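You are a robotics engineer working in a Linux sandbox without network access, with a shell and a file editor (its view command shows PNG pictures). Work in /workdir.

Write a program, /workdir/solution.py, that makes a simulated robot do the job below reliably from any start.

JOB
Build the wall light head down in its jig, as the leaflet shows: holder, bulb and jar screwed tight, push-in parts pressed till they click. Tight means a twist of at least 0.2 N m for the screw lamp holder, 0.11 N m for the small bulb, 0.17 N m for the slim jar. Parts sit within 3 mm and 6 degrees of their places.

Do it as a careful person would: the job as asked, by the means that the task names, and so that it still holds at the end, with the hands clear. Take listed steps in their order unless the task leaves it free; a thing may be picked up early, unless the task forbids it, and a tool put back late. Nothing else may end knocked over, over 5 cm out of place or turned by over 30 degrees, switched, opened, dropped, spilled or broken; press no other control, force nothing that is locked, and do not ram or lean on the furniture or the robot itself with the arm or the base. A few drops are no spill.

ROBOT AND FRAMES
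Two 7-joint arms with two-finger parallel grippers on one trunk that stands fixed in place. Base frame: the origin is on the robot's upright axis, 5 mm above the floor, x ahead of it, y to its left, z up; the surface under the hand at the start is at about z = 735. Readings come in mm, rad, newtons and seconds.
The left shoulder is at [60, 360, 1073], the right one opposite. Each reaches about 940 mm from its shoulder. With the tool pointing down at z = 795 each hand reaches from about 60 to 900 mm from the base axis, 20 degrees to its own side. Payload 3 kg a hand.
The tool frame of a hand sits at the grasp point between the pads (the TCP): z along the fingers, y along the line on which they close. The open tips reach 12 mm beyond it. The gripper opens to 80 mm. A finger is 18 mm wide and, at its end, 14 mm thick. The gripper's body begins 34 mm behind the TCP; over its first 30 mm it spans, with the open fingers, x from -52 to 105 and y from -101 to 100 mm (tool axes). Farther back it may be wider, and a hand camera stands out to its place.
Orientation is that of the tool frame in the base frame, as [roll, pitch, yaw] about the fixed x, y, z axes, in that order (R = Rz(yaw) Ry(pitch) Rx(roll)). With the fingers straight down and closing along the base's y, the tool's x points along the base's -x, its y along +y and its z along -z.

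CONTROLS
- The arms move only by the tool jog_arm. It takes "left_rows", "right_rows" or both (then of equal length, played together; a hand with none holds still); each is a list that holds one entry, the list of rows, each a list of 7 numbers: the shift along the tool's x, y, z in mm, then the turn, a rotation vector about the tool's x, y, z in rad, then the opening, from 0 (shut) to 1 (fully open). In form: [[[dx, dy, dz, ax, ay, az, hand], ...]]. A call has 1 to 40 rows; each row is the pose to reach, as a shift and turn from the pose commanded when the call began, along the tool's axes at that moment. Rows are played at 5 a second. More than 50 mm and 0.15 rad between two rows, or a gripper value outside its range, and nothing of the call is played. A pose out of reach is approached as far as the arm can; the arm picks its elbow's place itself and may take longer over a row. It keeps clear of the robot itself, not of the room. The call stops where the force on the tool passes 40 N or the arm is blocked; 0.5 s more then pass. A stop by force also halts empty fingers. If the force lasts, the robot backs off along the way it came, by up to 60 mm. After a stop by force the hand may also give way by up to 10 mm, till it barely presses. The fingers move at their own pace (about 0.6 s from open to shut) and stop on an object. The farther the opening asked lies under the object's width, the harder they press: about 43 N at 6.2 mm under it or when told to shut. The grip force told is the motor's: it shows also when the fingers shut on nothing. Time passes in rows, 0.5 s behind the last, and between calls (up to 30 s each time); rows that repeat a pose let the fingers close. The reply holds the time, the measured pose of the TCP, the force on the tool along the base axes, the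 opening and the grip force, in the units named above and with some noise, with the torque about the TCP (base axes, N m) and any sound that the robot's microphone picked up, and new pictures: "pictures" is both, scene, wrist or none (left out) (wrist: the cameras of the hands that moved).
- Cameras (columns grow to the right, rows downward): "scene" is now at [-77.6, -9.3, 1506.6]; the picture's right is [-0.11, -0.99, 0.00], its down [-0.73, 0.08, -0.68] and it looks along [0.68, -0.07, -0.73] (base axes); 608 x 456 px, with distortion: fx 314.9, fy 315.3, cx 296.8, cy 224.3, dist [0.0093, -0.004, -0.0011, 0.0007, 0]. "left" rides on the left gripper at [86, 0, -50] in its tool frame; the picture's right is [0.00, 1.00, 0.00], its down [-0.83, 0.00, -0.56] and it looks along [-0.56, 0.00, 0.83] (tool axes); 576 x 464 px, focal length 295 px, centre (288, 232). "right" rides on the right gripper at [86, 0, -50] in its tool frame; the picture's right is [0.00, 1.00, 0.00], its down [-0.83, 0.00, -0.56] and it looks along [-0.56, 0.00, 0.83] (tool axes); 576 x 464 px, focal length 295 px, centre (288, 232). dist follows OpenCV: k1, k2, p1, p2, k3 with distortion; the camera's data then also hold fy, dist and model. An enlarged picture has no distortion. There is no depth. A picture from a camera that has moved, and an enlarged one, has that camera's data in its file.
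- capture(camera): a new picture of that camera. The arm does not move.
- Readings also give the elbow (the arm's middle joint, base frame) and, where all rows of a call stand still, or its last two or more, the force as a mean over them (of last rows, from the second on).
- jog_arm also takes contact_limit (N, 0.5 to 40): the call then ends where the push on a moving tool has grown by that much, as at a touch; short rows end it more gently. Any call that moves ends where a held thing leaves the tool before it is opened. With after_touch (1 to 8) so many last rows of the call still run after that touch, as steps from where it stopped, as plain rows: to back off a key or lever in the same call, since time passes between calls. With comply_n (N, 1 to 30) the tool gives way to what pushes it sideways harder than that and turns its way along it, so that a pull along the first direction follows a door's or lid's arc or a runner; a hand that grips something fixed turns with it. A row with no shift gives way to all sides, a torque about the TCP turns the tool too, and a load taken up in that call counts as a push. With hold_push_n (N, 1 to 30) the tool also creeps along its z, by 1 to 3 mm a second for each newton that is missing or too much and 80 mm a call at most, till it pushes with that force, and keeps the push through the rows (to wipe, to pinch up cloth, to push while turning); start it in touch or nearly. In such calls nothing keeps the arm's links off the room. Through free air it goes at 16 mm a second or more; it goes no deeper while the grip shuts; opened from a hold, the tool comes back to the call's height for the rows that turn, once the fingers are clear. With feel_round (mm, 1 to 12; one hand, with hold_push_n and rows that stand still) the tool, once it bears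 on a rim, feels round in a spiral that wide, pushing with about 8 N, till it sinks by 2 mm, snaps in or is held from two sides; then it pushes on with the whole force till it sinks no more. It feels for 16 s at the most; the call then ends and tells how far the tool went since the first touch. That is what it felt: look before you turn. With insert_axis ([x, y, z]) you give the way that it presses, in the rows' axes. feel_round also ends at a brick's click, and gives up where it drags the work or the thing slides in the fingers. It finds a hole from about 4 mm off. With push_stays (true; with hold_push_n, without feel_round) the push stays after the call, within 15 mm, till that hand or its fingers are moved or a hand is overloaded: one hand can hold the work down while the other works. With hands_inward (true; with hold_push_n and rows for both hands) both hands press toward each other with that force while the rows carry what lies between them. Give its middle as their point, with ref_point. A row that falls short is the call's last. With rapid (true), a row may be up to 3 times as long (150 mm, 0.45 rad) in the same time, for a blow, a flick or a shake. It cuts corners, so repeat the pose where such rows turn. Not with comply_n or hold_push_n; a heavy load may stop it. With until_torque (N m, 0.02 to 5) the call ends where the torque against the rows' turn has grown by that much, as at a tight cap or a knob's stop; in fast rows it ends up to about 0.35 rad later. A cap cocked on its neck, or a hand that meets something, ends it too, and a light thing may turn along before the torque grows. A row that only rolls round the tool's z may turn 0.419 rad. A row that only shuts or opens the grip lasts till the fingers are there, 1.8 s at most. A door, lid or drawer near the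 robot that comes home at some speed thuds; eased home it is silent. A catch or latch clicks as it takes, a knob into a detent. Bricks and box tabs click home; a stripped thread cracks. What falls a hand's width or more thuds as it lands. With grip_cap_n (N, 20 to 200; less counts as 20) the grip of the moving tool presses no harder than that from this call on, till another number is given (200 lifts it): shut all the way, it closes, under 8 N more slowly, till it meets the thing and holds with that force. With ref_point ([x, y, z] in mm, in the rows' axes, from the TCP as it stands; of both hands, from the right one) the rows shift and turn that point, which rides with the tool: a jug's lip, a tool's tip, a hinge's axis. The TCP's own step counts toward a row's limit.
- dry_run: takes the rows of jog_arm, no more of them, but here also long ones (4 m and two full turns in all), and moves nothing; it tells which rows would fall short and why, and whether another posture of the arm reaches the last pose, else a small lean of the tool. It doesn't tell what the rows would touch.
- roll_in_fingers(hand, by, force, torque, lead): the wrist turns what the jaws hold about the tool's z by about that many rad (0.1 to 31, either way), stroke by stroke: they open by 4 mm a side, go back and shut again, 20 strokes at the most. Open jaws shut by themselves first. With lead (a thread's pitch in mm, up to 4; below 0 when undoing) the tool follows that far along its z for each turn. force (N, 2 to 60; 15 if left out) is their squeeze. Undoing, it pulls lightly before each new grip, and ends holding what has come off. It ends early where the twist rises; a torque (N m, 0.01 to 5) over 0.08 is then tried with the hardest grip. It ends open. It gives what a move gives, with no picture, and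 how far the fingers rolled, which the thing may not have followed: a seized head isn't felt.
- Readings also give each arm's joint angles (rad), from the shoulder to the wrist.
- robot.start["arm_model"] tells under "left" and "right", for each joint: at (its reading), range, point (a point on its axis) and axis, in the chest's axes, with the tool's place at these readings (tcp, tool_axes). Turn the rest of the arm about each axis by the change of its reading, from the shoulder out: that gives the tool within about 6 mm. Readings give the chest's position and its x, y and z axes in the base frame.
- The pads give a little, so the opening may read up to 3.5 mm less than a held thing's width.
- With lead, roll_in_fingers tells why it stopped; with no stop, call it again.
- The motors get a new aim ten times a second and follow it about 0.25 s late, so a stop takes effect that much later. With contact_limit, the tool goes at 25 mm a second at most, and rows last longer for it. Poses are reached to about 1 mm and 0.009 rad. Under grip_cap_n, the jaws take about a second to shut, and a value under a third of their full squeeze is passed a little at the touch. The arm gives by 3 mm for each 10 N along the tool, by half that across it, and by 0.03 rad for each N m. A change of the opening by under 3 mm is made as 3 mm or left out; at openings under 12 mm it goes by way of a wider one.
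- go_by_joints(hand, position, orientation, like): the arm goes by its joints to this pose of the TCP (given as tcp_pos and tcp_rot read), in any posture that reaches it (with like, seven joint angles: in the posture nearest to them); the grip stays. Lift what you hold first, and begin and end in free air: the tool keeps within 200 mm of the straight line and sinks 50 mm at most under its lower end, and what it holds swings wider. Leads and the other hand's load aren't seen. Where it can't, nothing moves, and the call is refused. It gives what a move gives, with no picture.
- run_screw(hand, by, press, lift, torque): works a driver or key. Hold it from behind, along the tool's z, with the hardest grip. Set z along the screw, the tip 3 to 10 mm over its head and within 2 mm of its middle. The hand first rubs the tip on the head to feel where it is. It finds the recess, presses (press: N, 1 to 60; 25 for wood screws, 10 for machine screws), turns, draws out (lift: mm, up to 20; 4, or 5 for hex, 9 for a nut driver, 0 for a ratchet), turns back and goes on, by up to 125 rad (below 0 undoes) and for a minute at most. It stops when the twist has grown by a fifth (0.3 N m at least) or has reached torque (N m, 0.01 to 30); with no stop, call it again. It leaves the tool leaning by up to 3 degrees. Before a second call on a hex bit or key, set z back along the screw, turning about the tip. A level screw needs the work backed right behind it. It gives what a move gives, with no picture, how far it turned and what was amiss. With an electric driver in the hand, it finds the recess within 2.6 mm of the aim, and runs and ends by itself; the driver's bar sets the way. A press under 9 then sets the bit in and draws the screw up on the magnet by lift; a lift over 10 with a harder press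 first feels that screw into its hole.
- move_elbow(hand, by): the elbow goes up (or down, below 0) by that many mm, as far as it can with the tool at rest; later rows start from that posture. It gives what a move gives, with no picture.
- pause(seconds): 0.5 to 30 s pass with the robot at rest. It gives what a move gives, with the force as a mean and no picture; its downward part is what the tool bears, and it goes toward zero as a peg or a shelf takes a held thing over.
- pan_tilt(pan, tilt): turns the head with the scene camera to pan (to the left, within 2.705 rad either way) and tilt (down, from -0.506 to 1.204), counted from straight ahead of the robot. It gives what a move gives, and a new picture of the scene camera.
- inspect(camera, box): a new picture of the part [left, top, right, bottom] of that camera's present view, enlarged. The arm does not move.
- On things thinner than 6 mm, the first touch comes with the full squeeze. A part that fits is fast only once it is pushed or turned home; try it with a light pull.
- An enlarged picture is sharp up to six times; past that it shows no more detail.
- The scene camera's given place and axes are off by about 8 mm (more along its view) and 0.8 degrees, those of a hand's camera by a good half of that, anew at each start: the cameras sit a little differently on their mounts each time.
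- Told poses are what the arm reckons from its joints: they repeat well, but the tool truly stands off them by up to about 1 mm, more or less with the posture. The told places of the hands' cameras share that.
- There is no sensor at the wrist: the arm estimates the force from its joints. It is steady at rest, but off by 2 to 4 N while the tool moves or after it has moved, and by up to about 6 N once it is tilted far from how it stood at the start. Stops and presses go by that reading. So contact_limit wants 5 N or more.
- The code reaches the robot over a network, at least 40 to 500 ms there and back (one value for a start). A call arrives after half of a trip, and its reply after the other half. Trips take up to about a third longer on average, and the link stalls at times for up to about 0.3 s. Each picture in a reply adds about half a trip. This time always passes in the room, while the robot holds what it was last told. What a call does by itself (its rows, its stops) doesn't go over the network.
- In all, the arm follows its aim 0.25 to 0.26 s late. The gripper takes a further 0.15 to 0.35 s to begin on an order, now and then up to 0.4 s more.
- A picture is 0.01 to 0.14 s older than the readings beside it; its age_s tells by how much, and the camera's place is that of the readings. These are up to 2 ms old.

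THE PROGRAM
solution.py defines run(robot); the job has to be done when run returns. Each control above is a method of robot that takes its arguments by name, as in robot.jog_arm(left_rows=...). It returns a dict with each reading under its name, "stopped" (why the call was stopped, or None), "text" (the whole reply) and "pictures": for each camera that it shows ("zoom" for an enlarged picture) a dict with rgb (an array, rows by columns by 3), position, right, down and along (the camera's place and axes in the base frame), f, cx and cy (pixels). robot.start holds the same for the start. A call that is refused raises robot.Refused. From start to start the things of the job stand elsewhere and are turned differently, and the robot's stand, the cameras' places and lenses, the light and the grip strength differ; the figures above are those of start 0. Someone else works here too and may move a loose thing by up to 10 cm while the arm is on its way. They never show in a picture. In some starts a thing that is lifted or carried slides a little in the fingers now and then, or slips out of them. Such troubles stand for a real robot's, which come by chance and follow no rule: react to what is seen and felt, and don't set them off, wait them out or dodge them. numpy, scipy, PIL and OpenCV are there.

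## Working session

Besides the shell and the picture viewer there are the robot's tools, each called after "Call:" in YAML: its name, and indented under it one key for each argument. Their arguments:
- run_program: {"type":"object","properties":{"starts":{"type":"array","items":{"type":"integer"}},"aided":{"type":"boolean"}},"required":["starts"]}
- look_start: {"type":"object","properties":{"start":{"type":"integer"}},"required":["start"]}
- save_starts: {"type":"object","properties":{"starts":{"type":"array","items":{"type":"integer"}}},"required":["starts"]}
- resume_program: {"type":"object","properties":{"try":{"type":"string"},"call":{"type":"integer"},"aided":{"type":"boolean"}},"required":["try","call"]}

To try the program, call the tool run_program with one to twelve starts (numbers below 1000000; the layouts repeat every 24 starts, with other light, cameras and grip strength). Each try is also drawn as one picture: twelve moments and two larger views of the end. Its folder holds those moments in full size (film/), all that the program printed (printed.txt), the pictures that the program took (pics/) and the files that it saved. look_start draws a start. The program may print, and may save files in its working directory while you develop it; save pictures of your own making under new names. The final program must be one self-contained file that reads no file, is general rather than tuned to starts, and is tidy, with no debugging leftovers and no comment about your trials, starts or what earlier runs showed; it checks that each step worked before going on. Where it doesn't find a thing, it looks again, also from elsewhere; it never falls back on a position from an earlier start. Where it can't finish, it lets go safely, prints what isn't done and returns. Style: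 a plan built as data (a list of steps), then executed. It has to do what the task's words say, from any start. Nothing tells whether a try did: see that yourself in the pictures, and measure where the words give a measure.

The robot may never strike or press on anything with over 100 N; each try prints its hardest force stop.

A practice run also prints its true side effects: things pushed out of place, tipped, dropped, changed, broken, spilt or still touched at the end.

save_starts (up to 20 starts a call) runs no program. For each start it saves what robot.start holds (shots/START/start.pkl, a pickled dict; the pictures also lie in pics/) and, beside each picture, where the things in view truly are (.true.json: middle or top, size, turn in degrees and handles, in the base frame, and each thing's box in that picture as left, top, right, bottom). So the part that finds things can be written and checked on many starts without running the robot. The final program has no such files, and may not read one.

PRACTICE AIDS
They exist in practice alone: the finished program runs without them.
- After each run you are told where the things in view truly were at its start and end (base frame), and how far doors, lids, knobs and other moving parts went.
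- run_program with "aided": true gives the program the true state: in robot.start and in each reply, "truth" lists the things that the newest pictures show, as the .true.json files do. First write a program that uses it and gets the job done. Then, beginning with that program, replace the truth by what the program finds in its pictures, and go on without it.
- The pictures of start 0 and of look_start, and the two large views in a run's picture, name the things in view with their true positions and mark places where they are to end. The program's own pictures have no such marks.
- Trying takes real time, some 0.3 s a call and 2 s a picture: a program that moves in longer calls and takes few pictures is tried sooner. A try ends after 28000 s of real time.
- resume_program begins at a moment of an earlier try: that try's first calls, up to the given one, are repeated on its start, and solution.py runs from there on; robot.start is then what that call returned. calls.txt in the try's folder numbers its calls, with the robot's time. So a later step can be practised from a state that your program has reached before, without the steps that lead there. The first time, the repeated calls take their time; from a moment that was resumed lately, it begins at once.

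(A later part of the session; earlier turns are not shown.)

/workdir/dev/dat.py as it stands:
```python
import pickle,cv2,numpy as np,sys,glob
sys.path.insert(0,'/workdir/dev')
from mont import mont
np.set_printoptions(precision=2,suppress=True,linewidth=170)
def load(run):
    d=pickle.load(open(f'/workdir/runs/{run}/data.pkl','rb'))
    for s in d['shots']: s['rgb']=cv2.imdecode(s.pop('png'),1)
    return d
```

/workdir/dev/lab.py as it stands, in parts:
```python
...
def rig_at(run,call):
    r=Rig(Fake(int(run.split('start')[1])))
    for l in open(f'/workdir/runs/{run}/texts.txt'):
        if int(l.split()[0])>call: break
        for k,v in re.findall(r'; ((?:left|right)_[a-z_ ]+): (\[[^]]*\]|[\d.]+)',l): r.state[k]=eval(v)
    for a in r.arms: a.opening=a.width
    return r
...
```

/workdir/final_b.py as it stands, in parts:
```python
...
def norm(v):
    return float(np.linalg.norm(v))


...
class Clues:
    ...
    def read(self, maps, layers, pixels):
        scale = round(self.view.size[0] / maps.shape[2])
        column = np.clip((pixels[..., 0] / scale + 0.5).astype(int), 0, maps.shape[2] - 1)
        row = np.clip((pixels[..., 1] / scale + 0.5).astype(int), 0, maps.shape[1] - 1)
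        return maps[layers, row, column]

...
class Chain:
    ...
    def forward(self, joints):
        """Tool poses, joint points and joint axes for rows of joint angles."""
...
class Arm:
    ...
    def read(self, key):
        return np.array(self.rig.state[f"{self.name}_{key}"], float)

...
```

```bash
cd /workdir && grep -h -c "out of reach" runs/04[567]_*/log.txt | tr '\n' ' '; echo; grep -E "out of reach|fell short" runs/04[567]_*/log.txt | grep -v start146 | sed -e "s/approached as far as the arm can//" -e 's/(1 is at the shoulder)//g' | cut -c6-260; echo; awk '$1>=262 && $1<=312' runs/047_start146/log.txt | grep -v -E " res |pick ->" | cut -c1-220
```

```text
17 23 11 13 33 13 13 8 9 12 14 11 13 24 13 11 26 16 33 12 13 15 21 13 
045_start126/log.txt: 353     # move_elbow right {'hand': 'right', 'by': 100}  {'right hand out of reach, ': 'row 1'} F [2.4 0.2 0.7] w 80.00
045_start126/log.txt: 355     # move_elbow right {'hand': 'right', 'by': 100}  {'right hand out of reach, ': 'row 1'} F [2.4 0.4 0.1] w 80.00
045_start126/log.txt: 357     # move_elbow right {'hand': 'right', 'by': 100}  {'right hand out of reach, ': 'row 1'} F [ 4.6 -0.7 -0.5] w 80.00
045_start126/log.txt: 361     # move_elbow right {'hand': 'right', 'by': 100}  {'right hand out of reach, ': 'row 1'} F [ 4.6 -0.7 -0.6] w 80.00
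045_start126/log.txt: 363     # move_elbow right {'hand': 'right', 'by': 100}  {'right hand out of reach, ': 'row 1'} F [1.4 1.6 0.7] w 80.00
045_start126/log.txt: 427      # move_elbow left {'hand': 'left', 'by': 100}  {'left hand out of reach, ': 'row 1'} F [-0.1  1.2 -0.7] w 80.00
045_start126/log.txt: 540    # move_elbow right {'hand': 'right', 'by': 100}  {'right hand out of reach, ': 'row 1'} F [0.3 0.9 0.3] w 25.60
045_start126/log.txt: 542    # move_elbow right {'hand': 'right', 'by': 100}  {'right hand out of reach, ': 'row 1'} F [ 2.6 -1.3  0. ] w 25.60
045_start126/log.txt: 544    # move_elbow right {'hand': 'right', 'by': 100}  {'right hand out of reach, ': 'row 1'} F [2.6 0.6 0.9] w 25.60
045_start126/log.txt: 744    # move_elbow right {'hand': 'right', 'by': 100}  {'right hand out of reach, ': 'row 1'} F [4.1 0.5 1.5] w 18.80
045_start126/log.txt:1065    # move_elbow left {'hand': 'left', 'by': 100}  {'left hand out of reach, ': 'row 1'} F [ 0.5 -1.3 -2.7] w 9.80
045_start126/log.txt:1192    # move_elbow right {'hand': 'right', 'by': 100}  {'right hand out of reach, ': 'row 1'} F [0.4 0.1 0.4] w 4.60
045_start126/log.txt:1194    # move_elbow right {'hand': 'right', 'by': 100}  {'right hand out of reach, ': 'row 1'} F [1.2 0.4 0.8] w 4.60
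045_start126/log.txt:1261     # move_elbow left {'hand': 'left', 'by': 100}  {'left hand out of reach, ': 'row 1'} F [ 2.7  2.3 -1.7] w 80.00
045_start126/log.txt:1297     # move_elbow right {'hand': 'right', 'by': 100}  {'right hand out of reach, ': 'row 1'} F [ 2.1  0.7 -1.8] w 53.50
045_start126/log.txt:1299     # move_elbow right {'hand': 'right', 'by': 100}  {'right hand out of reach, ': 'row 1'} F [ 2.8 -0.6  1.1] w 53.50
045_start126/log.txt:1356     # move_elbow right {'hand': 'right', 'by': 100}  {'right hand out of reach, ': 'row 1'} F [-0.5  0.4  2.2] w 76.00
045_start126/log.txt:1402     TROUBLE line_up the left hand fell short: stopped in row 4 (left hand): the force on the tool passed its limit at 43 N (the readings are from after the stop); the commanded pose is now the measured one
045_start126/log.txt:1421     TROUBLE line_up the left hand fell short: stopped in row 4 (left hand): the force on the tool passed its limit at 50 N (the readings are from after the stop); the commanded pose is now the measured one
045_start126/log.txt:1440     TROUBLE line_up the left hand fell short: stopped in row 4 (left hand): the force on the tool passed its limit at 51 N (the readings are from after the stop); the commanded pose is now the measured one
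045_start130/log.txt: 143    # move_elbow left {'hand': 'left', 'by': 100}  {'left hand out of reach, ': 'row 1'} F [-0.9  0.9 -0.8] w 45.00
045_start130/log.txt: 427      # move_elbow left {'hand': 'left', 'by': 100}  {'left hand out of reach, ': 'row 1'} F [-2.1  0.1  1.2] w 80.00
045_start130/log.txt: 429      # move_elbow left {'hand': 'left', 'by': 100}  {'left hand out of reach, ': 'row 1'} F [-2.   0.8  1.6] w 80.00
045_start130/log.txt: 491    # move_elbow left {'hand': 'left', 'by': 100}  {'left hand out of reach, ': 'row 1'} F [-2.6  0.7 -0.7] w 25.40
045_start130/log.txt: 662    # move_elbow left {'hand': 'left', 'by': 100}  {'left hand out of reach, ': 'row 1'} F [-1.8 -0.2 -1. ] w 13.30
045_start130/log.txt: 664    # move_elbow left {'hand': 'left', 'by': 100}  {'left hand out of reach, ': 'row 1'} F [-1.8 -0.3 -0.5] w 13.30
045_start130/log.txt: 752     # move_elbow left {'hand': 'left', 'by': 100}  {'left hand out of reach, ': 'row 1'} F [-1.9 -0.2 -1.1] w 45.00
045_start130/log.txt: 952      # move_elbow right {'hand': 'right', 'by': 100}  {'right hand out of reach, ': 'row 1'} F [ 0.8 -0.3 -0.1] w 79.60
045_start130/log.txt:1084     # move_elbow right {'hand': 'right', 'by': 100}  {'right hand out of reach, ': 'row 1'} F [-0.9 -0.5 -1.3] w 45.00
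045_start130/log.txt:1086     # move_elbow right {'hand': 'right', 'by': 100}  {'right hand out of reach, ': 'row 1'} F [-0.2 -0.4 -1.9] w 45.00
045_start130/log.txt:1097      # move_elbow right {'hand': 'right', 'by': 100}  {'right hand out of reach, ': 'row 1'} F [ 0.4 -0.4 -2.3] w 20.00
045_start130/log.txt:1099      # move_elbow right {'hand': 'right', 'by': 100}  {'right hand out of reach, ': 'row 1'} F [ 0.9  0.2 -0.8] w 80.00
045_start130/log.txt:1184     # move_elbow left {'hand': 'left', 'by': 100}  {'left hand out of reach, ': 'row 1'} F [-1.1 -0.4  0.3] w 45.00
045_start130/log.txt:1186     # move_elbow left {'hand': 'left', 'by': 100}  {'left hand out of reach, ': 'row 1'} F [-2.7  0.7 -0.6] w 45.00
045_start130/log.txt:1266     # move_elbow left {'hand': 'left', 'by': 100}  {'left hand out of reach, ': 'row 1'} F [-1.3 -1.3 -0.1] w 79.80
045_start130/log.txt:1268     # move_elbow left {'hand': 'left', 'by': 100}  {'left hand out of reach, ': 'row 1'} F [-1.1  0.  -0.3] w 79.80
045_start130/log.txt:1274     # move_elbow left {'hand': 'left', 'by': 100}  {'left hand out of reach, ': 'row 1'} F [-1.1 -0.1 -0.3] w 79.80
045_start130/log.txt:1396     # move_elbow left {'hand': 'left', 'by': 100}  {'left hand out of reach, ': 'row 1'} F [-2.8 -0.1  1. ] w 73.70
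045_start130/log.txt:1398     # move_elbow left {'hand': 'left', 'by': 100}  {'left hand out of reach, ': 'row 1'} F [-2.7  0.8  0.2] w 73.70
045_start130/log.txt:1449      # move_elbow right {'hand': 'right', 'by': 100}  {'right hand out of reach, ': 'row 1'} F [-0.3 -1.1 -0.4] w 79.90
045_start130/log.txt:1509     # move_elbow right {'hand': 'right', 'by': 100}  {'right hand out of reach, ': 'row 1'} F [ 1.4  2.2 -5.5] w 79.60
045_start130/log.txt:1511     # move_elbow right {'hand': 'right', 'by': 100}  {'right hand out of reach, ': 'row 1'} F [ 1.7  0.4 -4.5] w 79.60
045_start130/log.txt:1518 # move_elbow right {'hand': 'right', 'by': 100}  {'right hand out of reach, ': 'row 1'} F [ 1.   0.6 -3.4] w 79.60
045_start131/log.txt:  99  # move_elbow right {'hand': 'right', 'by': 100}  {'right hand out of reach, ': 'row 1'} F [-1.1  1.1 -1.2] w 80.00
045_start131/log.txt: 330     # move_elbow left {'hand': 'left', 'by': 100}  {'left hand out of reach, ': 'row 1'} F [-0.3 -0.5 -0.8] w 79.80
045_start131/log.txt: 548    # move_elbow left {'hand': 'left', 'by': 100}  {'left hand out of reach, ': 'row 1'} F [-1.1  0.4 -0.9] w 25.50
045_start131/log.txt: 556     # move_elbow right {'hand': 'right', 'by': 100}  {'right hand out of reach, ': 'row 1'} F [ 1.6 -1.3 -1.2] w 49.00
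045_start131/log.txt:1166     # move_elbow right {'hand': 'right', 'by': 100}  {'right hand out of reach, ': 'row 1'} F [ 1.  -0.9 -1. ] w 44.90
045_start131/log.txt:1248     # move_elbow left {'hand': 'left', 'by': 100}  {'left hand out of reach, ': 'row 1'} F [0.2 2.  0.2] w 44.90
045_start131/log.txt:1250     # move_elbow left {'hand': 'left', 'by': 100}  {'left hand out of reach, ': 'row 1'} F [-1.3  2.1  0.5] w 44.90
045_start131/log.txt:1345    # move_elbow right {'hand': 'right', 'by': 100}  {'right hand out of reach, ': 'row 1'} F [ 1.3 -2.2 -1.9] w 29.60
045_start131/log.txt:1442    # move_elbow right {'hand': 'right', 'by': 100}  {'right hand out of reach, ': 'row 1'} F [-0.5 -1.3 -2.6] w 50.20
045_start131/log.txt:1444    # move_elbow right {'hand': 'right', 'by': 100}  {'right hand out of reach, ': 'row 1'} F [ 0.8 -2.5 -1.9] w 50.20
045_start131/log.txt:1446    # move_elbow right {'hand': 'right', 'by': 100}  {'right hand out of reach, ': 'row 1'} F [ 1.3 -1.3 -0.3] w 50.20
045_start132/log.txt: 106  # move_elbow right {'hand': 'right', 'by': 100}  {'right hand out of reach, ': 'row 1'} F [ 0.3 -0.1  1.7] w 80.10
045_start132/log.txt: 294      # move_elbow left {'hand': 'left', 'by': 100}  {'left hand out of reach, ': 'row 1'} F [-1.3  0.7 -0.1] w 79.80
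045_start132/log.txt: 433    # move_elbow right {'hand': 'right', 'by': 100}  {'right hand out of reach, ': 'row 1'} F [-0.4  0.9 -0.8] w 28.10
045_start132/log.txt: 463    # move_elbow right {'hand': 'right', 'by': 100}  {'right hand out of reach, ': 'row 1'} F [-1.6  0.1 -0.3] w 34.80
045_start132/log.txt: 555      # move_elbow right {'hand': 'right', 'by': 100}  {'right hand out of reach, ': 'row 1'} F [ 1.2 -1.5  1.3] w 80.10
045_start132/log.txt: 625    # move_elbow right {'hand': 'right', 'by': 100}  {'right hand out of reach, ': 'row 1'} F [-0.6  0.1  0.3] w 19.20
045_start132/log.txt: 627    # move_elbow right {'hand': 'right', 'by': 100}  {'right hand out of reach, ': 'row 1'} F [-0.5  0.4  0.6] w 19.20
045_start132/log.txt: 725    # move_elbow right {'hand': 'right', 'by': 100}  {'right hand out of reach, ': 'row 1'} F [-1.  -0.5  0.9] w 28.10
045_start132/log.txt: 750     # move_elbow left {'hand': 'left', 'by': 100}  {'left hand out of reach, ': 'row 1'} F [1.  0.  0.3] w 79.80
045_start132/log.txt: 994    # move_elbow right {'hand': 'right', 'by': 100}  {'right hand out of reach, ': 'row 1'} F [-0.2  0.6  0.7] w 4.70
045_start132/log.txt: 996    # move_elbow right {'hand': 'right', 'by': 100}  {'right hand out of reach, ': 'row 1'} F [-1.6  0.5  1.2] w 4.70
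045_start132/log.txt:1096    # move_elbow right {'hand': 'right', 'by': 100}  {'right hand out of reach, ': 'row 1'} F [-1.1 -0.1  0.8] w 29.90
045_start132/log.txt:1152    # move_elbow right {'hand': 'right', 'by': 100}  {'right hand out of reach, ': 'row 1'} F [-1.1  0.2 -0.4] w 50.20
045_start133/log.txt:  23  # move_elbow left {'hand': 'left', 'by': 100}  {'left hand out of reach, ': 'row 1'} F [-0.1  3.2 -1.5] w 80.00
045_start133/log.txt: 205     # move_elbow right {'hand': 'right', 'by': 100}  {'right hand out of reach, ': 'row 1'} F [ 0.5  2.7 -1.4] w 79.60
045_start133/log.txt: 250     # move_elbow left {'hand': 'left', 'by': 100}  {'left hand out of reach, ': 'row 1'} F [ 0.1  0.1 -1.9] w 80.00
045_start133/log.txt: 422    # move_elbow left {'hand': 'left', 'by': 100}  {'left hand out of reach, ': 'row 1'} F [-0.5  1.1 -0.8] w 25.20
045_start133/log.txt: 605    # move_elbow left {'hand': 'left', 'by': 100}  {'left hand out of reach, ': 'row 1'} F [-0.5 -1.1 -1.6] w 19.10
045_start133/log.txt: 607    # move_elbow left {'hand': 'left', 'by': 100}  {'left hand out of reach, ': 'row 1'} F [-0.9 -2.  -0.4] w 19.10
045_start133/log.txt: 669     # move_elbow right {'hand': 'right', 'by': 100}  {'right hand out of reach, ': 'row 1'} F [ 1.2 -0.5  1.3] w 80.00
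045_start133/log.txt: 677     # move_elbow right {'hand': 'right', 'by': 100}  {'right hand out of reach, ': 'row 1'} F [ 0.9 -0.9  1.4] w 80.00
045_start133/log.txt: 685     # move_elbow right {'hand': 'right', 'by': 100}  {'right hand out of reach, ': 'row 1'} F [ 1.3 -1.6  1. ] w 80.00
045_start133/log.txt: 701     # move_elbow right {'hand': 'right', 'by': 100}  {'right hand out of reach, ': 'row 1'} F [ 0.8  1.3 -0.1] w 80.00
045_start133/log.txt: 703     # move_elbow right {'hand': 'right', 'by': 100}  {'right hand out of reach, ': 'row 1'} F [1.4 0.6 1.5] w 80.00
045_start133/log.txt: 705     # move_elbow right {'hand': 'right', 'by': 100}  {'right hand out of reach, ': 'row 1'} F [1.5 0.2 1. ] w 80.00
045_start133/log.txt: 707     # move_elbow right {'hand': 'right', 'by': 100}  {'right hand out of reach, ': 'row 1'} F [1.7 0.9 1. ] w 80.00
045_start133/log.txt: 715      # move_elbow right {'hand': 'right', 'by': 100}  {'right hand out of reach, ': 'row 1'} F [1.7 1.  1. ] w 80.00
045_start133/log.txt: 743     # move_elbow left {'hand': 'left', 'by': 100}  {'left hand out of reach, ': 'row 1'} F [-1.3 -1.5 -1.8] w 44.50
045_start133/log.txt: 745     # move_elbow left {'hand': 'left', 'by': 100}  {'left hand out of reach, ': 'row 1'} F [-1.1 -2.5 -2.6] w 44.50
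045_start133/log.txt: 849     # move_elbow right {'hand': 'right', 'by': 100}  {'right hand out of reach, ': 'row 1'} F [1.1 0.3 1.6] w 80.00
045_start133/log.txt: 870     # move_elbow right {'hand': 'right', 'by': 100}  {'right hand out of reach, ': 'row 1'} F [1.6 1.1 1.2] w 44.90
045_start133/log.txt: 886     # move_elbow left {'hand': 'left', 'by': 100}  {'left hand out of reach, ': 'row 1'} F [-1.  -0.5 -3.2] w 44.70
045_start133/log.txt: 929      # move_elbow right {'hand': 'right', 'by': 100}  {'right hand out of reach, ': 'row 1'} F [ 0.5 -4.   1.4] w 80.00
045_start133/log.txt: 936      # move_elbow right {'hand': 'right', 'by': 100}  {'right hand out of reach, ': 'row 1'} F [0.6 0.7 1.3] w 80.00
045_start133/log.txt: 938      # move_elbow right {'hand': 'right', 'by': 100}  {'right hand out of reach, ': 'row 1'} F [ 0.2  1.5 -0.6] w 80.00
045_start133/log.txt: 974     # move_elbow right {'hand': 'right', 'by': 100}  {'right hand out of reach, ': 'row 1'} F [0.5 0.1 1.5] w 6.90
045_start133/log.txt:1005    # move_elbow right {'hand': 'right', 'by': 100}  {'right hand out of reach, ': 'row 1'} F [ 1.   1.3 -0.1] w 4.20
045_start133/log.txt:1007    # move_elbow right {'hand': 'right', 'by': 100}  {'right hand out of reach, ': 'row 1'} F [ 0.4  3.2 -0.6] w 4.20
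045_start133/log.txt:1009    # move_elbow right {'hand': 'right', 'by': 100}  {'right hand out of reach, ': 'row 1'} F [ 0.2  4.1 -0.1] w 4.20
045_start133/log.txt:1017     # move_elbow left {'hand': 'left', 'by': 100}  {'left hand out of reach, ': 'row 1'} F [-1.7  0.6 -2.9] w 44.90
045_start133/log.txt:1019     # move_elbow left {'hand': 'left', 'by': 100}  {'left hand out of reach, ': 'row 1'} F [-0.7 -1.8 -2.7] w 44.90
045_start133/log.txt:1097    # move_elbow right {'hand': 'right', 'by': 100}  {'right hand out of reach, ': 'row 1'} F [ 0.9  2.9 -0.6] w 12.40
045_start133/log.txt:1099    # move_elbow right {'hand': 'right', 'by': 100}  {'right hand out of reach, ': 'row 1'} F [ 0.3  3.2 -0.3] w 12.40
045_start133/log.txt:1107     # move_elbow left {'hand': 'left', 'by': 100}  {'left hand out of reach, ': 'row 1'} F [-0.6 -0.2 -2.8] w 52.90
045_start133/log.txt:1174     # move_elbow left {'hand': 'left', 'by': 100}  {'left hand out of reach, ': 'row 1'} F [-0.4 -0.5 -2.6] w 73.90
045_start133/log.txt:1216     # move_elbow right {'hand': 'right', 'by': 100}  {'right hand out of reach, ': 'row 1'} F [ 0.5  3.  -0.7] w 80.00
045_start135/log.txt:  99  # move_elbow right {'hand': 'right', 'by': 100}  {'right hand out of reach, ': 'row 1'} F [0.6 0.8 0.3] w 79.90
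045_start135/log.txt: 205    # move_elbow left {'hand': 'left', 'by': 100}  {'left hand out of reach, ': 'row 1'} F [-1.2  0.4 -2.3] w 25.20
045_start135/log.txt: 571     # move_elbow left {'hand': 'left', 'by': 100}  {'left hand out of reach, ': 'row 1'} F [-1.9  1.2 -2.2] w 44.60
< truncated lines 105-275 >
...     # move_elbow right {'hand': 'right', 'by': 100}  {'right hand out of reach, ': 'row 1'} F [-1.4 -1.9 -0.4] w 80.00
047_start148/log.txt: 878     # move_elbow right {'hand': 'right', 'by': 100}  {'right hand out of reach, ': 'row 1'} F [-1.   0.4  0. ] w 80.00
047_start148/log.txt: 886     # move_elbow right {'hand': 'right', 'by': 100}  {'right hand out of reach, ': 'row 1'} F [-1.4 -0.4  0.5] w 80.00
047_start148/log.txt: 888     # move_elbow right {'hand': 'right', 'by': 100}  {'right hand out of reach, ': 'row 1'} F [-1.6 -0.9  0.1] w 80.00
047_start148/log.txt: 903     # jog_arm right {}  {'right hand out of reach, ': 'row 13 (row 13: joint 4 at its end ; short by 12.0 mm and 0.14 rad)'} F [-2.5 -0.2  1.7] w 45.00
047_start148/log.txt: 903     TROUBLE take the right hand fell short: None
047_start148/log.txt: 905      # move_elbow right {'hand': 'right', 'by': 100}  {'right hand out of reach, ': 'row 1'} F [-3.2 -0.8  1.7] w 45.00
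047_start148/log.txt: 924    # move_elbow right {'hand': 'right', 'by': 100}  {'right hand out of reach, ': 'row 1'} F [-2.3  1.3  1.3] w 9.00
047_start148/log.txt: 926    # move_elbow right {'hand': 'right', 'by': 100}  {'right hand out of reach, ': 'row 1'} F [-1.7  2.6  1.1] w 9.00
047_start148/log.txt: 928    # move_elbow right {'hand': 'right', 'by': 100}  {'right hand out of reach, ': 'row 1'} F [-2.5  5.3  0.8] w 9.00
047_start148/log.txt:1058    # move_elbow left {'hand': 'left', 'by': 100}  {'left hand out of reach, ': 'row 1'} F [0.2 1.3 1.5] w 4.60
047_start148/log.txt:1074     # move_elbow right {'hand': 'right', 'by': 100}  {'right hand out of reach, ': 'row 1'} F [-2.2  5.1  0.8] w 45.00
047_start148/log.txt:1146     # move_elbow left {'hand': 'left', 'by': 100}  {'left hand out of reach, ': 'row 1'} F [ 1.3 -1.2  0.6] w 79.50
047_start148/log.txt:1148     # move_elbow left {'hand': 'left', 'by': 100}  {'left hand out of reach, ': 'row 1'} F [ 0.1 -1.   0. ] w 79.50
047_start148/log.txt:1156     # move_elbow left {'hand': 'left', 'by': 100}  {'left hand out of reach, ': 'row 1'} F [0.5 0.3 0.8] w 79.50
047_start148/log.txt:1218    # move_elbow right {'hand': 'right', 'by': 100}  {'right hand out of reach, ': 'row 1'} F [-1.5  0.8  1.2] w 12.30
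047_start148/log.txt:1220    # move_elbow right {'hand': 'right', 'by': 100}  {'right hand out of reach, ': 'row 1'} F [-2.4  3.8  2.6] w 12.30
047_start148/log.txt:1343     # move_elbow right {'hand': 'right', 'by': 100}  {'right hand out of reach, ': 'row 1'} F [-2.1  0.   1.1] w 79.80
047_start149/log.txt:  41  # move_elbow left {'hand': 'left', 'by': 100}  {'left hand out of reach, ': 'row 1'} F [-1.3  1.   0.8] w 79.90
047_start149/log.txt: 426    # move_elbow left {'hand': 'left', 'by': 100}  {'left hand out of reach, ': 'row 1'} F [0.2 2.8 1.7] w 25.50
047_start149/log.txt: 428    # move_elbow left {'hand': 'left', 'by': 100}  {'left hand out of reach, ': 'row 1'} F [-0.3 -0.1  1.8] w 25.50
047_start149/log.txt: 430    # move_elbow left {'hand': 'left', 'by': 100}  {'left hand out of reach, ': 'row 1'} F [-0.6 -0.9  0.5] w 25.50
047_start149/log.txt: 432    # move_elbow left {'hand': 'left', 'by': 100}  {'left hand out of reach, ': 'row 1'} F [ 1.1 -0.4 -0.8] w 25.50
047_start149/log.txt: 601    # move_elbow right {'hand': 'right', 'by': 100}  {'right hand out of reach, ': 'row 1'} F [ 0.7 -0.4 -3.8] w 19.00
047_start149/log.txt: 670     # move_elbow left {'hand': 'left', 'by': 100}  {'left hand out of reach, ': 'row 1'} F [ 0.1  0.  -0.7] w 44.90
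047_start149/log.txt: 672     # move_elbow left {'hand': 'left', 'by': 100}  {'left hand out of reach, ': 'row 1'} F [-0.3 -0.5  0.6] w 44.90
047_start149/log.txt: 697    # move_elbow left {'hand': 'left', 'by': 100}  {'left hand out of reach, ': 'row 1'} F [0.6 0.7 0.3] w 28.20
047_start149/log.txt: 957    # move_elbow right {'hand': 'right', 'by': 100}  {'right hand out of reach, ': 'row 1'} F [ 2.2 -0.5 -3.6] w 4.40
047_start149/log.txt:1044    # move_elbow right {'hand': 'right', 'by': 100}  {'right hand out of reach, ': 'row 1'} F [ 1.4  1.3 -1.9] w 12.20
047_start149/log.txt:1123     # move_elbow left {'hand': 'left', 'by': 100}  {'left hand out of reach, ': 'row 1'} F [3.5 0.5 1.4] w 74.10
047_start151/log.txt:  99  # move_elbow right {'hand': 'right', 'by': 100}  {'right hand out of reach, ': 'row 1'} F [-0.3  0.8  0.3] w 80.00
047_start151/log.txt: 205     # move_elbow left {'hand': 'left', 'by': 100}  {'left hand out of reach, ': 'row 1'} F [-0.2  2.3  0.4] w 80.00
047_start151/log.txt: 207     # move_elbow left {'hand': 'left', 'by': 100}  {'left hand out of reach, ': 'row 1'} F [-2.2  1.6  0.3] w 80.00
047_start151/log.txt: 431    # move_elbow left {'hand': 'left', 'by': 100}  {'left hand out of reach, ': 'row 1'} F [-2.6  2.4 -1.5] w 25.90
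047_start151/log.txt: 623    # move_elbow right {'hand': 'right', 'by': 100}  {'right hand out of reach, ': 'row 1'} F [ 2.2 -0.2  0.1] w 28.10
047_start151/log.txt: 628    # move_elbow left {'hand': 'left', 'by': 100}  {'left hand out of reach, ': 'row 1'} F [0.3 1.1 0.1] w 18.80
047_start151/log.txt: 846      # move_elbow right {'hand': 'right', 'by': 100}  {'right hand out of reach, ': 'row 1'} F [-0.5 -1.  -0.1] w 79.90
047_start151/log.txt: 898      # move_elbow right {'hand': 'right', 'by': 100}  {'right hand out of reach, ': 'row 1'} F [-3.  -0.8  2.2] w 79.60
047_start151/log.txt: 900      # move_elbow right {'hand': 'right', 'by': 100}  {'right hand out of reach, ': 'row 1'} F [-3.7 -1.5  2.3] w 79.60
047_start151/log.txt:1055     # move_elbow left {'hand': 'left', 'by': 100}  {'left hand out of reach, ': 'row 1'} F [-1.6  0.  -1.6] w 45.00
047_start151/log.txt:1071     # move_elbow right {'hand': 'right', 'by': 100}  {'right hand out of reach, ': 'row 1'} F [ 1.3 -1.5  0.2] w 53.60
047_start151/log.txt:1145     # move_elbow left {'hand': 'left', 'by': 100}  {'left hand out of reach, ': 'row 1'} F [-1.5  1.6 -0.7] w 73.70
047_start151/log.txt:1147     # move_elbow left {'hand': 'left', 'by': 100}  {'left hand out of reach, ': 'row 1'} F [-2.6 -0.2  0.8] w 73.70
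047_start152/log.txt: 173    # move_elbow right {'hand': 'right', 'by': 100}  {'right hand out of reach, ': 'row 1'} F [0.7 1.7 0.1] w 19.20
047_start152/log.txt: 332      # move_elbow left {'hand': 'left', 'by': 100}  {'left hand out of reach, ': 'row 1'} F [1.7 0.8 1.2] w 80.10
047_start152/log.txt: 334      # move_elbow left {'hand': 'left', 'by': 100}  {'left hand out of reach, ': 'row 1'} F [-0.2  1.   0.3] w 80.10
047_start152/log.txt: 668    # move_elbow right {'hand': 'right', 'by': 100}  {'right hand out of reach, ': 'row 1'} F [ 2.1  0.9 -0.8] w 19.20
047_start152/log.txt: 670    # move_elbow right {'hand': 'right', 'by': 100}  {'right hand out of reach, ': 'row 1'} F [ 1.9 -0.2 -1. ] w 19.20
047_start152/log.txt: 672    # move_elbow right {'hand': 'right', 'by': 100}  {'right hand out of reach, ': 'row 1'} F [ 2.1  0.5 -0.8] w 19.20
047_start152/log.txt: 681     # move_elbow left {'hand': 'left', 'by': 100}  {'left hand out of reach, ': 'row 1'} F [-1.1  2.6  0.7] w 45.00
047_start152/log.txt: 752     # move_elbow left {'hand': 'left', 'by': 100}  {'left hand out of reach, ': 'row 1'} F [0.8 2.4 0.6] w 44.70
047_start152/log.txt: 890     # move_elbow left {'hand': 'left', 'by': 100}  {'left hand out of reach, ': 'row 1'} F [-0.7  2.2 -1.9] w 45.00
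047_start152/log.txt:1123    # move_elbow right {'hand': 'right', 'by': 100}  {'right hand out of reach, ': 'row 1'} F [ 2.2 -0.2 -0.1] w 12.50
047_start152/log.txt:1125    # move_elbow right {'hand': 'right', 'by': 100}  {'right hand out of reach, ': 'row 1'} F [ 1.3 -0.2  0.2] w 12.50
047_start152/log.txt:1204     # move_elbow left {'hand': 'left', 'by': 100}  {'left hand out of reach, ': 'row 1'} F [-0.4  1.6 -1.2] w 74.10
047_start152/log.txt:1298     # move_elbow right {'hand': 'right', 'by': 100}  {'right hand out of reach, ': 'row 1'} F [1.5 0.3 1.1] w 80.10
047_start152/log.txt:1306    # jog_arm right {}  {'right hand out of reach, ': 'row 1 (row 1: the arm is stretched; short by 7.0 mm and 0.122 rad)'} F [-0.1 -0.1  1.4] w 65.00
047_start152/log.txt:1306    TROUBLE press_home the right hand fell short: None
047_start152/log.txt:1309     # move_elbow right {'hand': 'right', 'by': 100}  {'right hand out of reach, ': 'row 1'} F [0.5 0.4 0.3] w 80.10
047_start153/log.txt: 135     # move_elbow left {'hand': 'left', 'by': 100}  {'left hand out of reach, ': 'row 1'} F [1.8 4.7 2.6] w 79.90
047_start153/log.txt: 240     # move_elbow left {'hand': 'left', 'by': 100}  {'left hand out of reach, ': 'row 1'} F [ 0.7  0.7 -2.5] w 79.90
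047_start153/log.txt: 289     # move_elbow left {'hand': 'left', 'by': 100}  {'left hand out of reach, ': 'row 1'} F [ 1.   2.  -2.6] w 79.90
047_start153/log.txt: 418     # move_elbow right {'hand': 'right', 'by': 100}  {'right hand out of reach, ': 'row 1'} F [ 1.6 -1.3 -2.4] w 49.00
047_start153/log.txt: 590     # move_elbow left {'hand': 'left', 'by': 100}  {'left hand out of reach, ': 'row 1'} F [ 1.4 -0.6 -3.2] w 79.90
047_start153/log.txt: 600     # move_elbow left {'hand': 'left', 'by': 100}  {'left hand out of reach, ': 'row 1'} F [ 0.2  0.7 -2.8] w 45.10
047_start153/log.txt: 602     # move_elbow left {'hand': 'left', 'by': 100}  {'left hand out of reach, ': 'row 1'} F [ 0.5 -0.9 -3.4] w 45.10
047_start153/log.txt: 676     # move_elbow left {'hand': 'left', 'by': 100}  {'left hand out of reach, ': 'row 1'} F [-0.1  1.  -4.3] w 44.90
047_start153/log.txt: 831     # move_elbow right {'hand': 'right', 'by': 100}  {'right hand out of reach, ': 'row 1'} F [ 0.2  0.1 -0.8] w 79.70
047_start153/log.txt: 833     # move_elbow right {'hand': 'right', 'by': 100}  {'right hand out of reach, ': 'row 1'} F [ 0.7  0.9 -2.2] w 79.70
047_start153/log.txt: 835     # move_elbow right {'hand': 'right', 'by': 100}  {'right hand out of reach, ': 'row 1'} F [ 1.   1.1 -0.7] w 79.70
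047_start153/log.txt: 841      # move_elbow right {'hand': 'right', 'by': 100}  {'right hand out of reach, ': 'row 1'} F [ 1.   1.1 -0.7] w 79.70
047_start153/log.txt: 843      # move_elbow right {'hand': 'right', 'by': 100}  {'right hand out of reach, ': 'row 1'} F [-0.1  0.4 -1.8] w 79.70
047_start153/log.txt: 855     # move_elbow right {'hand': 'right', 'by': 100}  {'right hand out of reach, ': 'row 1'} F [0.1 0.8 0.8] w 44.60
047_start153/log.txt:1130      # move_elbow left {'hand': 'left', 'by': 100}  {'left hand out of reach, ': 'row 1'} F [ 0.9  3.1 -0.7] w 79.90
047_start153/log.txt:1152     # move_elbow left {'hand': 'left', 'by': 100}  {'left hand out of reach, ': 'row 1'} F [ 0.5 -1.3 -5. ] w 53.00
047_start153/log.txt:1154     # move_elbow left {'hand': 'left', 'by': 100}  {'left hand out of reach, ': 'row 1'} F [-0.8 -0.9 -4.8] w 53.00
047_start153/log.txt:1223     # move_elbow left {'hand': 'left', 'by': 100}  {'left hand out of reach, ': 'row 1'} F [ 2.3  0.5 -4.5] w 73.90
047_start153/log.txt:1225     # move_elbow left {'hand': 'left', 'by': 100}  {'left hand out of reach, ': 'row 1'} F [ 1.5 -0.1 -3.1] w 73.90
047_start153/log.txt:1227     # move_elbow left {'hand': 'left', 'by': 100}  {'left hand out of reach, ': 'row 1'} F [ 0.   0.1 -3.7] w 73.90
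047_start153/log.txt:1285     # move_elbow right {'hand': 'right', 'by': 100}  {'right hand out of reach, ': 'row 1'} F [ 1.5  1.  -1.3] w 79.90
047_start158/log.txt:  83  # move_elbow right {'hand': 'right', 'by': 100}  {'right hand out of reach, ': 'row 1'} F [ 0.7 -0.2  0.5] w 80.10
047_start158/log.txt:  85  # move_elbow right {'hand': 'right', 'by': 100}  {'right hand out of reach, ': 'row 1'} F [ 0.  -1.5  0. ] w 80.10
047_start158/log.txt: 135     # move_elbow right {'hand': 'right', 'by': 100}  {'right hand out of reach, ': 'row 1'} F [-0.5 -0.9  2.5] w 80.10
047_start158/log.txt: 719     # move_elbow left {'hand': 'left', 'by': 100}  {'left hand out of reach, ': 'row 1'} F [-2.   0.9  0.6] w 45.10
047_start158/log.txt: 861    # move_elbow left {'hand': 'left', 'by': 100}  {'left hand out of reach, ': 'row 1'} F [-3.3  0.5  0.2] w 9.80
047_start158/log.txt: 918      # move_elbow right {'hand': 'right', 'by': 100}  {'right hand out of reach, ': 'row 1'} F [ 0.4  1.2 -0.7] w 79.80
047_start158/log.txt: 986    # move_elbow right {'hand': 'right', 'by': 100}  {'right hand out of reach, ': 'row 1'} F [-1.3  2.  -2.1] w 4.80
047_start158/log.txt: 988    # move_elbow right {'hand': 'right', 'by': 100}  {'right hand out of reach, ': 'row 1'} F [-0.7  2.  -1.8] w 4.80
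047_start158/log.txt: 990    # move_elbow right {'hand': 'right', 'by': 100}  {'right hand out of reach, ': 'row 1'} F [-0.9  3.3 -2.5] w 4.80
047_start158/log.txt:1101     # move_elbow right {'hand': 'right', 'by': 100}  {'right hand out of reach, ': 'row 1'} F [-0.5  1.4 -2.4] w 53.50
047_start158/log.txt:1103     # move_elbow right {'hand': 'right', 'by': 100}  {'right hand out of reach, ': 'row 1'} F [ 0.   2.5 -1.7] w 53.50
047_start158/log.txt:1105     # move_elbow right {'hand': 'right', 'by': 100}  {'right hand out of reach, ': 'row 1'} F [ 0.   3.6 -1.1] w 53.50
047_start158/log.txt:1115    # move_elbow right {'hand': 'right', 'by': 100}  {'right hand out of reach, ': 'row 1'} F [-0.1  3.3 -2.3] w 30.00

 266     watch -> True
 267     m017 disc 3 share 0.89 moved [-0.2 -0.2 -0.7] 1.4deg
 267   pick_up (11.67 left <579.9 116.2 775.6|0.1 -0.1 112.4> (G(w26 t-0 z20) 40.00 <0.0 0.0 0.0|0.0 0.0 0.0>)) disc
 267    take left disc G(w26 t-0 z20) 40.00 <0.0 0.0 0.0|0.0 0.0 0.0>
 271     m018 disc 1 share 0.86 moved [-0.4  0.1 -0.3] 0.1deg
 276     probe -> 0.29
 277     grip left 0 -> 24.80 36.10
 278  advance disc 3
 278   insert (11.72 left <553.5 -97.5 836.0|-0.2 0.3 95.1> 45.43) disc
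 283    watch -> True
 283    line_up disc left (0 0 107)
 287     m019 disc 4 share 0.79 moved [ 0.2 -0.3 -0.2] 0.7deg
 287     m020 disc 4 share 0.79 moved [ 0.2 -0.3 -0.2] 0.7deg
 287     m021 disc 4 share 0.79 moved [ 0.1 -0.4 -0.1] 0.8deg
 288     probe -> 1.07
 292     m022 disc 4 share 0.77 moved [0.7 0.3 0. ] 0.6deg
 292     m023 disc 4 share 0.77 moved [0.7 0.4 0. ] 0.5deg
 292     m024 disc 4 share 0.77 moved [0.6 0.3 0.1] 0.6deg
 292    lower disc left 45.43
 294     probe -> 0.52
 294     probed <0.5 -0.3 44.6|0.1 -0.3 0.0>
 294    let_go left 4 [-0.1 -0.  50. ]
 295     # jog_arm left {} STOP stopped in row 1 (left hand): the force on the tool passed its limit at 40 N (the readings are from after the stop); the commanded pose is now the measured one  F [-0.7  1.6 -0.5] w 29.90
 295     grip left 30 -> 29.90 0.10
 296  advance disc 3
 296   is_home disc disc
 298    watch -> True
 302    watch -> True
 304    m025 disc 4 share 0.90 moved [ 0.  -0.2  0.5] 0.1deg
 304    verify 0.00 <0.1 0.4 0.1|-0.2 -0.1 -0.0>
 304 ===== step 2 spacer t=472 cpu=311
 304 carry_out spacer
 304  advance spacer 4
 304   locate spacer <function Builder.advance.<locals>.<lambda> at 0x7f621ae180e0>
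 304    study spacer
 309     watch -> True
 312     watch -> True
```

```bash
cd /workdir && for k in 715 717 719 721 723 725 727 729 731; do grep -E "^$k " runs/047_start146/texts.txt | grep -o -E "^[0-9]+ |t: [0-9.]+|left_tcp_pos[^;]*|left_tcp_rot[^;]*|left_joint[^;]*" | tr '\n' ' '; echo; done; echo; grep -E "jog_arm.*out of reach" runs/0[234]*/log.txt | grep -v 047_start146 | sed -e "s/approached as far as the arm can//" -e 's/(1 is at the shoulder)//g' -e 's/ F \[.*//' -e 's/  */ /g' -e 's/log.txt://' -e 's/# jog_arm//' -e 's/hand out of reach//' | cut -c6-150 | tail -40; python3 - <<'EOF'
exec(open('/workdir/dev/lab.py').read())
r=rig_at('047_start146',739); a=r.left
print(a.chain.low,a.chain.high)
for q in (0.07,0.2,0.3,0.4,0.47,0.55,0.7,0.85,1.0,1.2):
    j=a.joints; j[3]=q; p=a.chain.forward(j)[1][0]; print(q,round(norm(p[5]-p[1]),1),end=' | ')
import collections
print()
for f in sorted(glob.glob('/workdir/runs/04[567]*/texts.txt')):
    t=open(f).read(); q=np.array([eval(x)[3] for x in re.findall(r'_joint angles: (\[[^]]*\])',t)]); print(f.split('/')[-2][-3:],q.min(),(q<0.7).sum(),end=' | ')
EOF
```

```text
715  t: 1213.8 left_tcp_pos: [595.3, -167.1, 923.5]  left_tcp_rot: [3.14, 0.267, -1.21]  left_joint angles: [0.794, 1.223, 0.051, 0.454, -0.148, 1.712, -3.538]  
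717  t: 1216.2 left_tcp_pos: [614.6, -159.7, 958.2]  left_tcp_rot: [-3.07, 0.121, -0.496]  left_joint angles: [0.766, 1.368, -0.023, 0.106, -0.016, 1.801, -2.883]  
719  t: 1217.5 left_tcp_pos: [617.9, -160.2, 958.4]  left_tcp_rot: [-3.054, 0.101, -0.443]  left_joint angles: [0.768, 1.367, -0.03, 0.11, -0.023, 1.787, -2.834]  
721  t: 1219.7 left_tcp_pos: [732.9, -125.1, 966.1]  left_tcp_rot: [2.562, -0.092, -0.368]  left_joint angles: [0.494, 1.44, 0.066, 0.101, 0.501, 1.447, -3.063]  
723  t: 1221.8 left_tcp_pos: [718.2, -128.6, 1016.3]  left_tcp_rot: [3.03, -0.147, 0.058]  left_joint angles: [0.665, 1.333, -0.396, 0.103, 0.382, 1.529, -2.468]  
725  t: 1223.0 left_tcp_pos: [718.2, -128.5, 1015.9]  left_tcp_rot: [3.025, -0.136, 0.049]  left_joint angles: [0.663, 1.326, -0.389, 0.115, 0.387, 1.529, -2.48]  
727  t: 1224.1 left_tcp_pos: [718.3, -128.1, 1018.3]  left_tcp_rot: [3.009, -0.127, 0.035]  left_joint angles: [0.665, 1.326, -0.489, 0.115, 0.51, 1.532, -2.505]  
729  t: 1225.2 left_tcp_pos: [702.6, -137.7, 1016.7]  left_tcp_rot: [3.037, -0.106, -0.04]  left_joint angles: [0.695, 1.325, -0.625, 0.119, 0.641, 1.573, -2.56]  
731  t: 1227.7 left_tcp_pos: [681.7, -134.3, 914.9]  left_tcp_rot: [-3.14, 0.021, 0.222]  left_joint angles: [0.724, 1.426, -0.604, 0.164, 0.613, 1.595, -2.288]  

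024_start60/1311  left {} {'left , ': 'row 2 (row 2: joint 1 at its end ; short by 2.0 mm and 0.175 rad)'}
024_start60/1316  left {} {'left , ': 'row 2 (row 2: joint 1 at its end ; short by 1.0 mm and 0.122 rad)'}
024_start60/1346  left {} {'left , ': 'row 6 (row 6: joint 1 at its end ; short by 3.0 mm and 0.087 rad)'}
024_start60/1373  left {} {'left , ': 'row 8 (row 8: joint 1 at its end ; short by 15.0 mm and 0.087 rad)'}
024_start60/1385  left {} {'left , ': 'row 4 (row 4: joint 1 at its end ; short by 1.0 mm and 0.105 rad)'}
024_start60/1388  left {} {'left , ': 'row 1 (row 1: joint 1 at its end ; short by 1.0 mm and 0.07 rad)'}
026_start83/ 860  left {} {'left , ': 'row 1 (row 1: the arm is stretched; short by 4.0 mm and 0.017 rad)'}
026_start83/ 862  left {} {'left , ': 'row 1 (row 1: the arm is stretched; short by 5.0 mm and 0.0 rad)'}
026_start83/ 871  left {} {'left , ': 'row 6 (row 6: the arm is stretched; short by 1.0 mm and 0.122 rad)'}
026_start83/ 937  left {} {'left , ': 'row 5 (row 5: the arm is stretched; short by 2.0 mm and 0.07 rad)'}
026_start83/ 938  left {} {'left , ': 'row 1 (row 1: the arm is stretched; short by 3.0 mm and 0.035 rad)'}
026_start83/ 939  left {} {'left , ': 'row 1 (row 1: the arm is stretched; short by 3.0 mm and 0.017 rad)'}
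026_start83/ 940  left {} {'left , ': 'row 1 (row 1: the arm is stretched; short by 4.0 mm and 0.017 rad)'}
026_start83/ 942  left {'contact_limit': 9} touch {'left , ': 'row 3 (row 3: the arm is stretched; short by 4.0 mm and 0.0 rad)'}
026_start83/ 948  left {} {'left , ': 'row 7 (row 7: the arm is stretched; short by 2.0 mm and 0.122 rad)'}
026_start83/1007  left {'contact_limit': 7} {'left , ': 'row 1 (row 1: the arm is stretched; short by 4.0 mm and 0.0 rad)'}
026_start83/1015  left {} {'left , ': 'row 3 (row 3: the arm is stretched; short by 1.0 mm and 0.087 rad)'}
026_start83/1016  left {} {'left , ': 'row 1 (row 1: the arm is stretched; short by 2.0 mm and 0.07 rad)'}
026_start83/1017  left {} {'left , ': 'row 1 (row 1: the arm is stretched; short by 3.0 mm and 0.07 rad)'}
026_start83/1018  left {} {'left , ': 'row 1 (row 1: the arm is stretched; short by 3.0 mm and 0.052 rad)'}
026_start83/1019  left {'contact_limit': 7} touch {'left , ': 'row 3 (row 3: the arm is stretched; short by 4.0 mm and 0.017 rad)'}
026_start83/1020  left {'contact_limit': 9} touch {'left , ': 'row 3 (row 3: the arm is stretched; short by 4.0 mm and 0.017 rad)'}
026_start83/1025  left {} {'left , ': 'row 4 (row 4: the arm is stretched; short by 2.0 mm and 0.14 rad)'}
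026_start83/1109  left {} {'left , ': 'row 1 (row 1: the arm is stretched; short by 5.0 mm and 0.017 rad)'}
026_start83/1116  left {} {'left , ': 'row 6 (row 6: the arm is stretched; short by 1.0 mm and 0.105 rad)'}
026_start83/1327  left {} {'left , ': 'row 10 (row 10: joint 7 at its end ; short by 1.0 mm and 0.052 rad)'}
026_start83/1328  left {} {'left , ': 'row 1 (row 1: joint 7 at its end ; short by 2.0 mm and 0.052 rad)'}
026_start83/1329  left {} {'left , ': 'row 1 (row 1: joint 7 at its end ; short by 3.0 mm and 0.052 rad)'}
026_start83/1330  left {} {'left , ': 'row 1 (row 1: joint 7 at its end ; short by 4.0 mm and 0.035 rad)'}
026_start83/1331  left {'contact_limit': 7} {'left , ': 'row 2 (row 2: joint 7 at its end ; short by 4.0 mm and 0.017 rad)'}
026_start83/1332  left {'contact_limit': 9} {'left , ': 'row 2 (row 2: joint 7 at its end ; short by 4.0 mm and 0.017 rad)'}
026_start83/1463  left {'contact_limit': 7} {'left , ': 'row 2 (row 2: joint 7 at its end ; short by 4.0 mm and 0.0 rad)'}
026_start83/1464  left {'contact_limit': 9} {'left , ': 'row 2 (row 2: joint 7 at its end ; short by 3.0 mm and 0.0 rad)'}
026_start83/1602  left {'contact_limit': 7} touch {'left , ': 'row 3 (row 3: joint 7 at its end ; short by 4.0 mm and 0.017 rad)'}
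026_start83/1603  left {'contact_limit': 9} touch {'left , ': 'row 4 (row 4: joint 2, 7 at its end ; short by 4.0 mm and 0.017 rad)'}
035_start127/1343  left {} {'left , ': 'row 7 (row 7: the arm is stretched; short by 9.0 mm and 0.157 rad)'}
046_start140/1302  left {} {'left , ': 'row 14 (row 14: the arm is stretched; short by 3.0 mm and 0.07 rad)'}
046_start140/1304  left {} {'left , ': 'row 1 (row 1: the arm is stretched; short by 10.0 mm and 0.122 rad)'}
047_start148/ 903  right {} {'right , ': 'row 13 (row 13: joint 4 at its end ; short by 12.0 mm and 0.14 rad)'}
047_start152/1306  right {} {'right , ': 'row 1 (row 1: the arm is stretched; short by 7.0 mm and 0.122 rad)'}
[-2.86 -1.73 -2.86  0.1  -2.86 -0.58 -3.65] [2.86 1.73 2.86 3.04 2.86 3.12 2.08]
0.07 705.4 | 0.2 713.1 | 0.3 716.9 | 0.4 719.0 | 0.47 719.4 | 0.55 718.8 | 0.7 714.6 | 0.85 706.4 | 1.0 694.2 | 1.2 672.0 | 
126 0.89 0 | 130 0.796 0 | 131 0.648 6 | 132 0.604 3 | 133 1.011 0 | 135 0.789 0 | 136 1.066 0 | 137 0.585 9 | 138 0.71 0 | 139 0.778 0 | 140 0.478 2 | 141 0.602 1 | 142 0.892 0 | 143 0.855 0 | 144 0.747 0 | 145 0.707 0 | 146 0.098 27 | 147 0.951 0 | 148 0.661 2 | 149 0.581 1 | 151 0.684 1 | 152 0.36 14 | 153 0.88 0 | 158 0.606 3 | 
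```

```bash
cd /workdir && for x in "047_start148 901 right" "047_start148 903 right" "047_start152 1304 right" "047_start152 1306 right" "047_start152 1308 right"; do set -- $x; grep -E "^$2 " runs/$1/texts.txt | grep -o -E "^[0-9]+ |$3_tcp_pos[^;]*|$3_tcp_rot[^;]*|$3_joint[^;]*" | tr '\n' ' '; echo; done; awk '$1>=1290 && $1<=1336' runs/047_start152/log.txt | grep -v -E " res |pick ->|move_elbow|ELBOW" | cut -c1-150; ./rd 047_start146 left 293-296; grep -h "force on the tool passed" runs/0[234]*/log.txt | grep -c "# jog"; grep -B2 "force on the tool passed" runs/0[34]*/log.txt | grep let_go | cut -c1-100; python3 - <<'EOF'
exec(open('/workdir/dev/lab.py').read())
r=rig_at('047_start146',739); a=r.left
for q in (2.7,2.8,2.9,3.0,3.04):
    j=a.joints; j[3]=q; p=a.chain.forward(j)[1][0]; print(q,round(norm(p[5]-p[1]),1),end=' | ')
for f in sorted(glob.glob('/workdir/runs/04[567]*/texts.txt')):
    t=open(f).read(); q=np.array([eval(x)[3] for x in re.findall(r'_joint angles: (\[[^]]*\])',t)]); print(f.split('/')[-2][-3:],q.max(),end=' | ')
EOF
```

```text
903  right_tcp_pos: [366.4, -353.4, 882.3]  right_tcp_rot: [-2.892, -0.45, 0.304]  right_joint angles: [-0.735, -0.48, 0.831, 3.035, 1.581, 0.675, 1.461]  

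1306  right_tcp_pos: [715.7, 69.1, 1028.4]  right_tcp_rot: [-3.085, -0.112, -1.595]  right_joint angles: [0.627, 1.145, -0.061, 0.361, -0.068, 1.656, -0.953]  
1308  right_tcp_pos: [670.9, 45.4, 980.6]  right_tcp_rot: [3.142, 0.026, -2.473]  right_joint angles: [0.017, 0.833, 0.84, 1.33, -0.627, 1.218, 0.218]  
1290     grip left 64 -> 64.00 0.00
1291  advance collar 18
1291   is_home collar collar
1293    watch -> True
1298    watch -> True
1300    m214 collar 4 share 0.58 moved [-0.5 -0.1  1.8] 0.3deg
1300    verify 0.00 <-0.3 0.1 1.8|-0.2 0.0 0.0>
1300   finishing -> (1.03 right <738.1 110.4 931.4|-31.5 -69.1 -24.4> G(w65 t76 z22))
1300   press_home (1.03 right <738.1 110.4 931.4|-31.5 -69.1 -24.4> G(w65 t76 z22)) collar
1301    grip right 65 -> 65.00 0.10
1306    # jog_arm right {}  {'right hand out of reach, approached as far as the arm can': 'row 1 (row 1: the arm is stretched; short by 7.0 mm and 0.1
1306    TROUBLE press_home the right hand fell short: None
1306  advance collar 18
1306   is_home collar collar
1309    watch -> True
1313    watch -> True
1315    m215 collar 4 share 0.59 moved [-0.1 -1.   1.6] 0.2deg
1315    verify 0.00 <0.0 -0.2 1.6|-0.1 0.2 -0.0>
1315   finishing -> (1.00 left <743.9 94.2 931.2|68.8 -31.5 66.4> G(w65 t76 z22))
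1315   press_home (1.00 left <743.9 94.2 931.2|68.8 -31.5 66.4> G(w65 t76 z22)) collar
1316    grip left 65 -> 65.00 0.10
1322     # jog_arm left {'contact_limit': 7} touch  F [ 0.9 -2.5  1.1] w 65.00
1322    probe -> 74.19
1322    press collar left
1323      # jog_arm left {'contact_limit': 15} touch {'heard': 'snap'} F [ 1.6 -1.9  0.9] w 65.00
1323     probe -> 20.14
1324  advance collar 18
1324   is_home collar collar
1326    watch -> True
1330    watch -> True
1332    m216 collar 4 share 0.60 moved [0.5 0.5 0.4] 0.2deg
1332    verify 0.00 <-0.1 0.2 0.5|-0.2 -0.0 -0.0>
293 460.2 [553.4 -95.5 935.9] [3.137 -0.003 1.662] F [-0.4 1.3 -1.0] w 24.8 
294 463.9 [553.9 -96.0 879.7] [3.137 -0.003 1.662] F [-0.6 1.0 -0.5] w 24.8 
295 465.0 [554.1 -95.7 880.0] [3.136 0.007 1.662] F [-0.7 1.6 -0.5] w 29.9 
296 466.6 [553.5 -96.0 930.1] [3.136 0.007 1.662] F [-0.5 2.0 -1.0] w 29.9 
14
runs/047_start146/log.txt- 294    let_go left 4 [-0.1 -0.  50. ]
2.7 321.2 | 2.8 289.5 | 2.9 257.2 | 3.0 224.6 | 3.04 211.5 | 126 2.747 | 130 2.971 | 131 2.841 | 132 2.758 | 133 2.861 | 135 2.84 | 136 2.934 | 137 2.885 | 138 2.679 | 139 2.887 | 140 2.738 | 141 2.726 | 142 2.8 | 143 2.965 | 144 2.695 | 145 2.93 | 146 2.82 | 147 2.738 | 148 3.035 | 149 2.756 | 151 2.71 | 152 2.731 | 153 2.854 | 158 2.836 | 
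```

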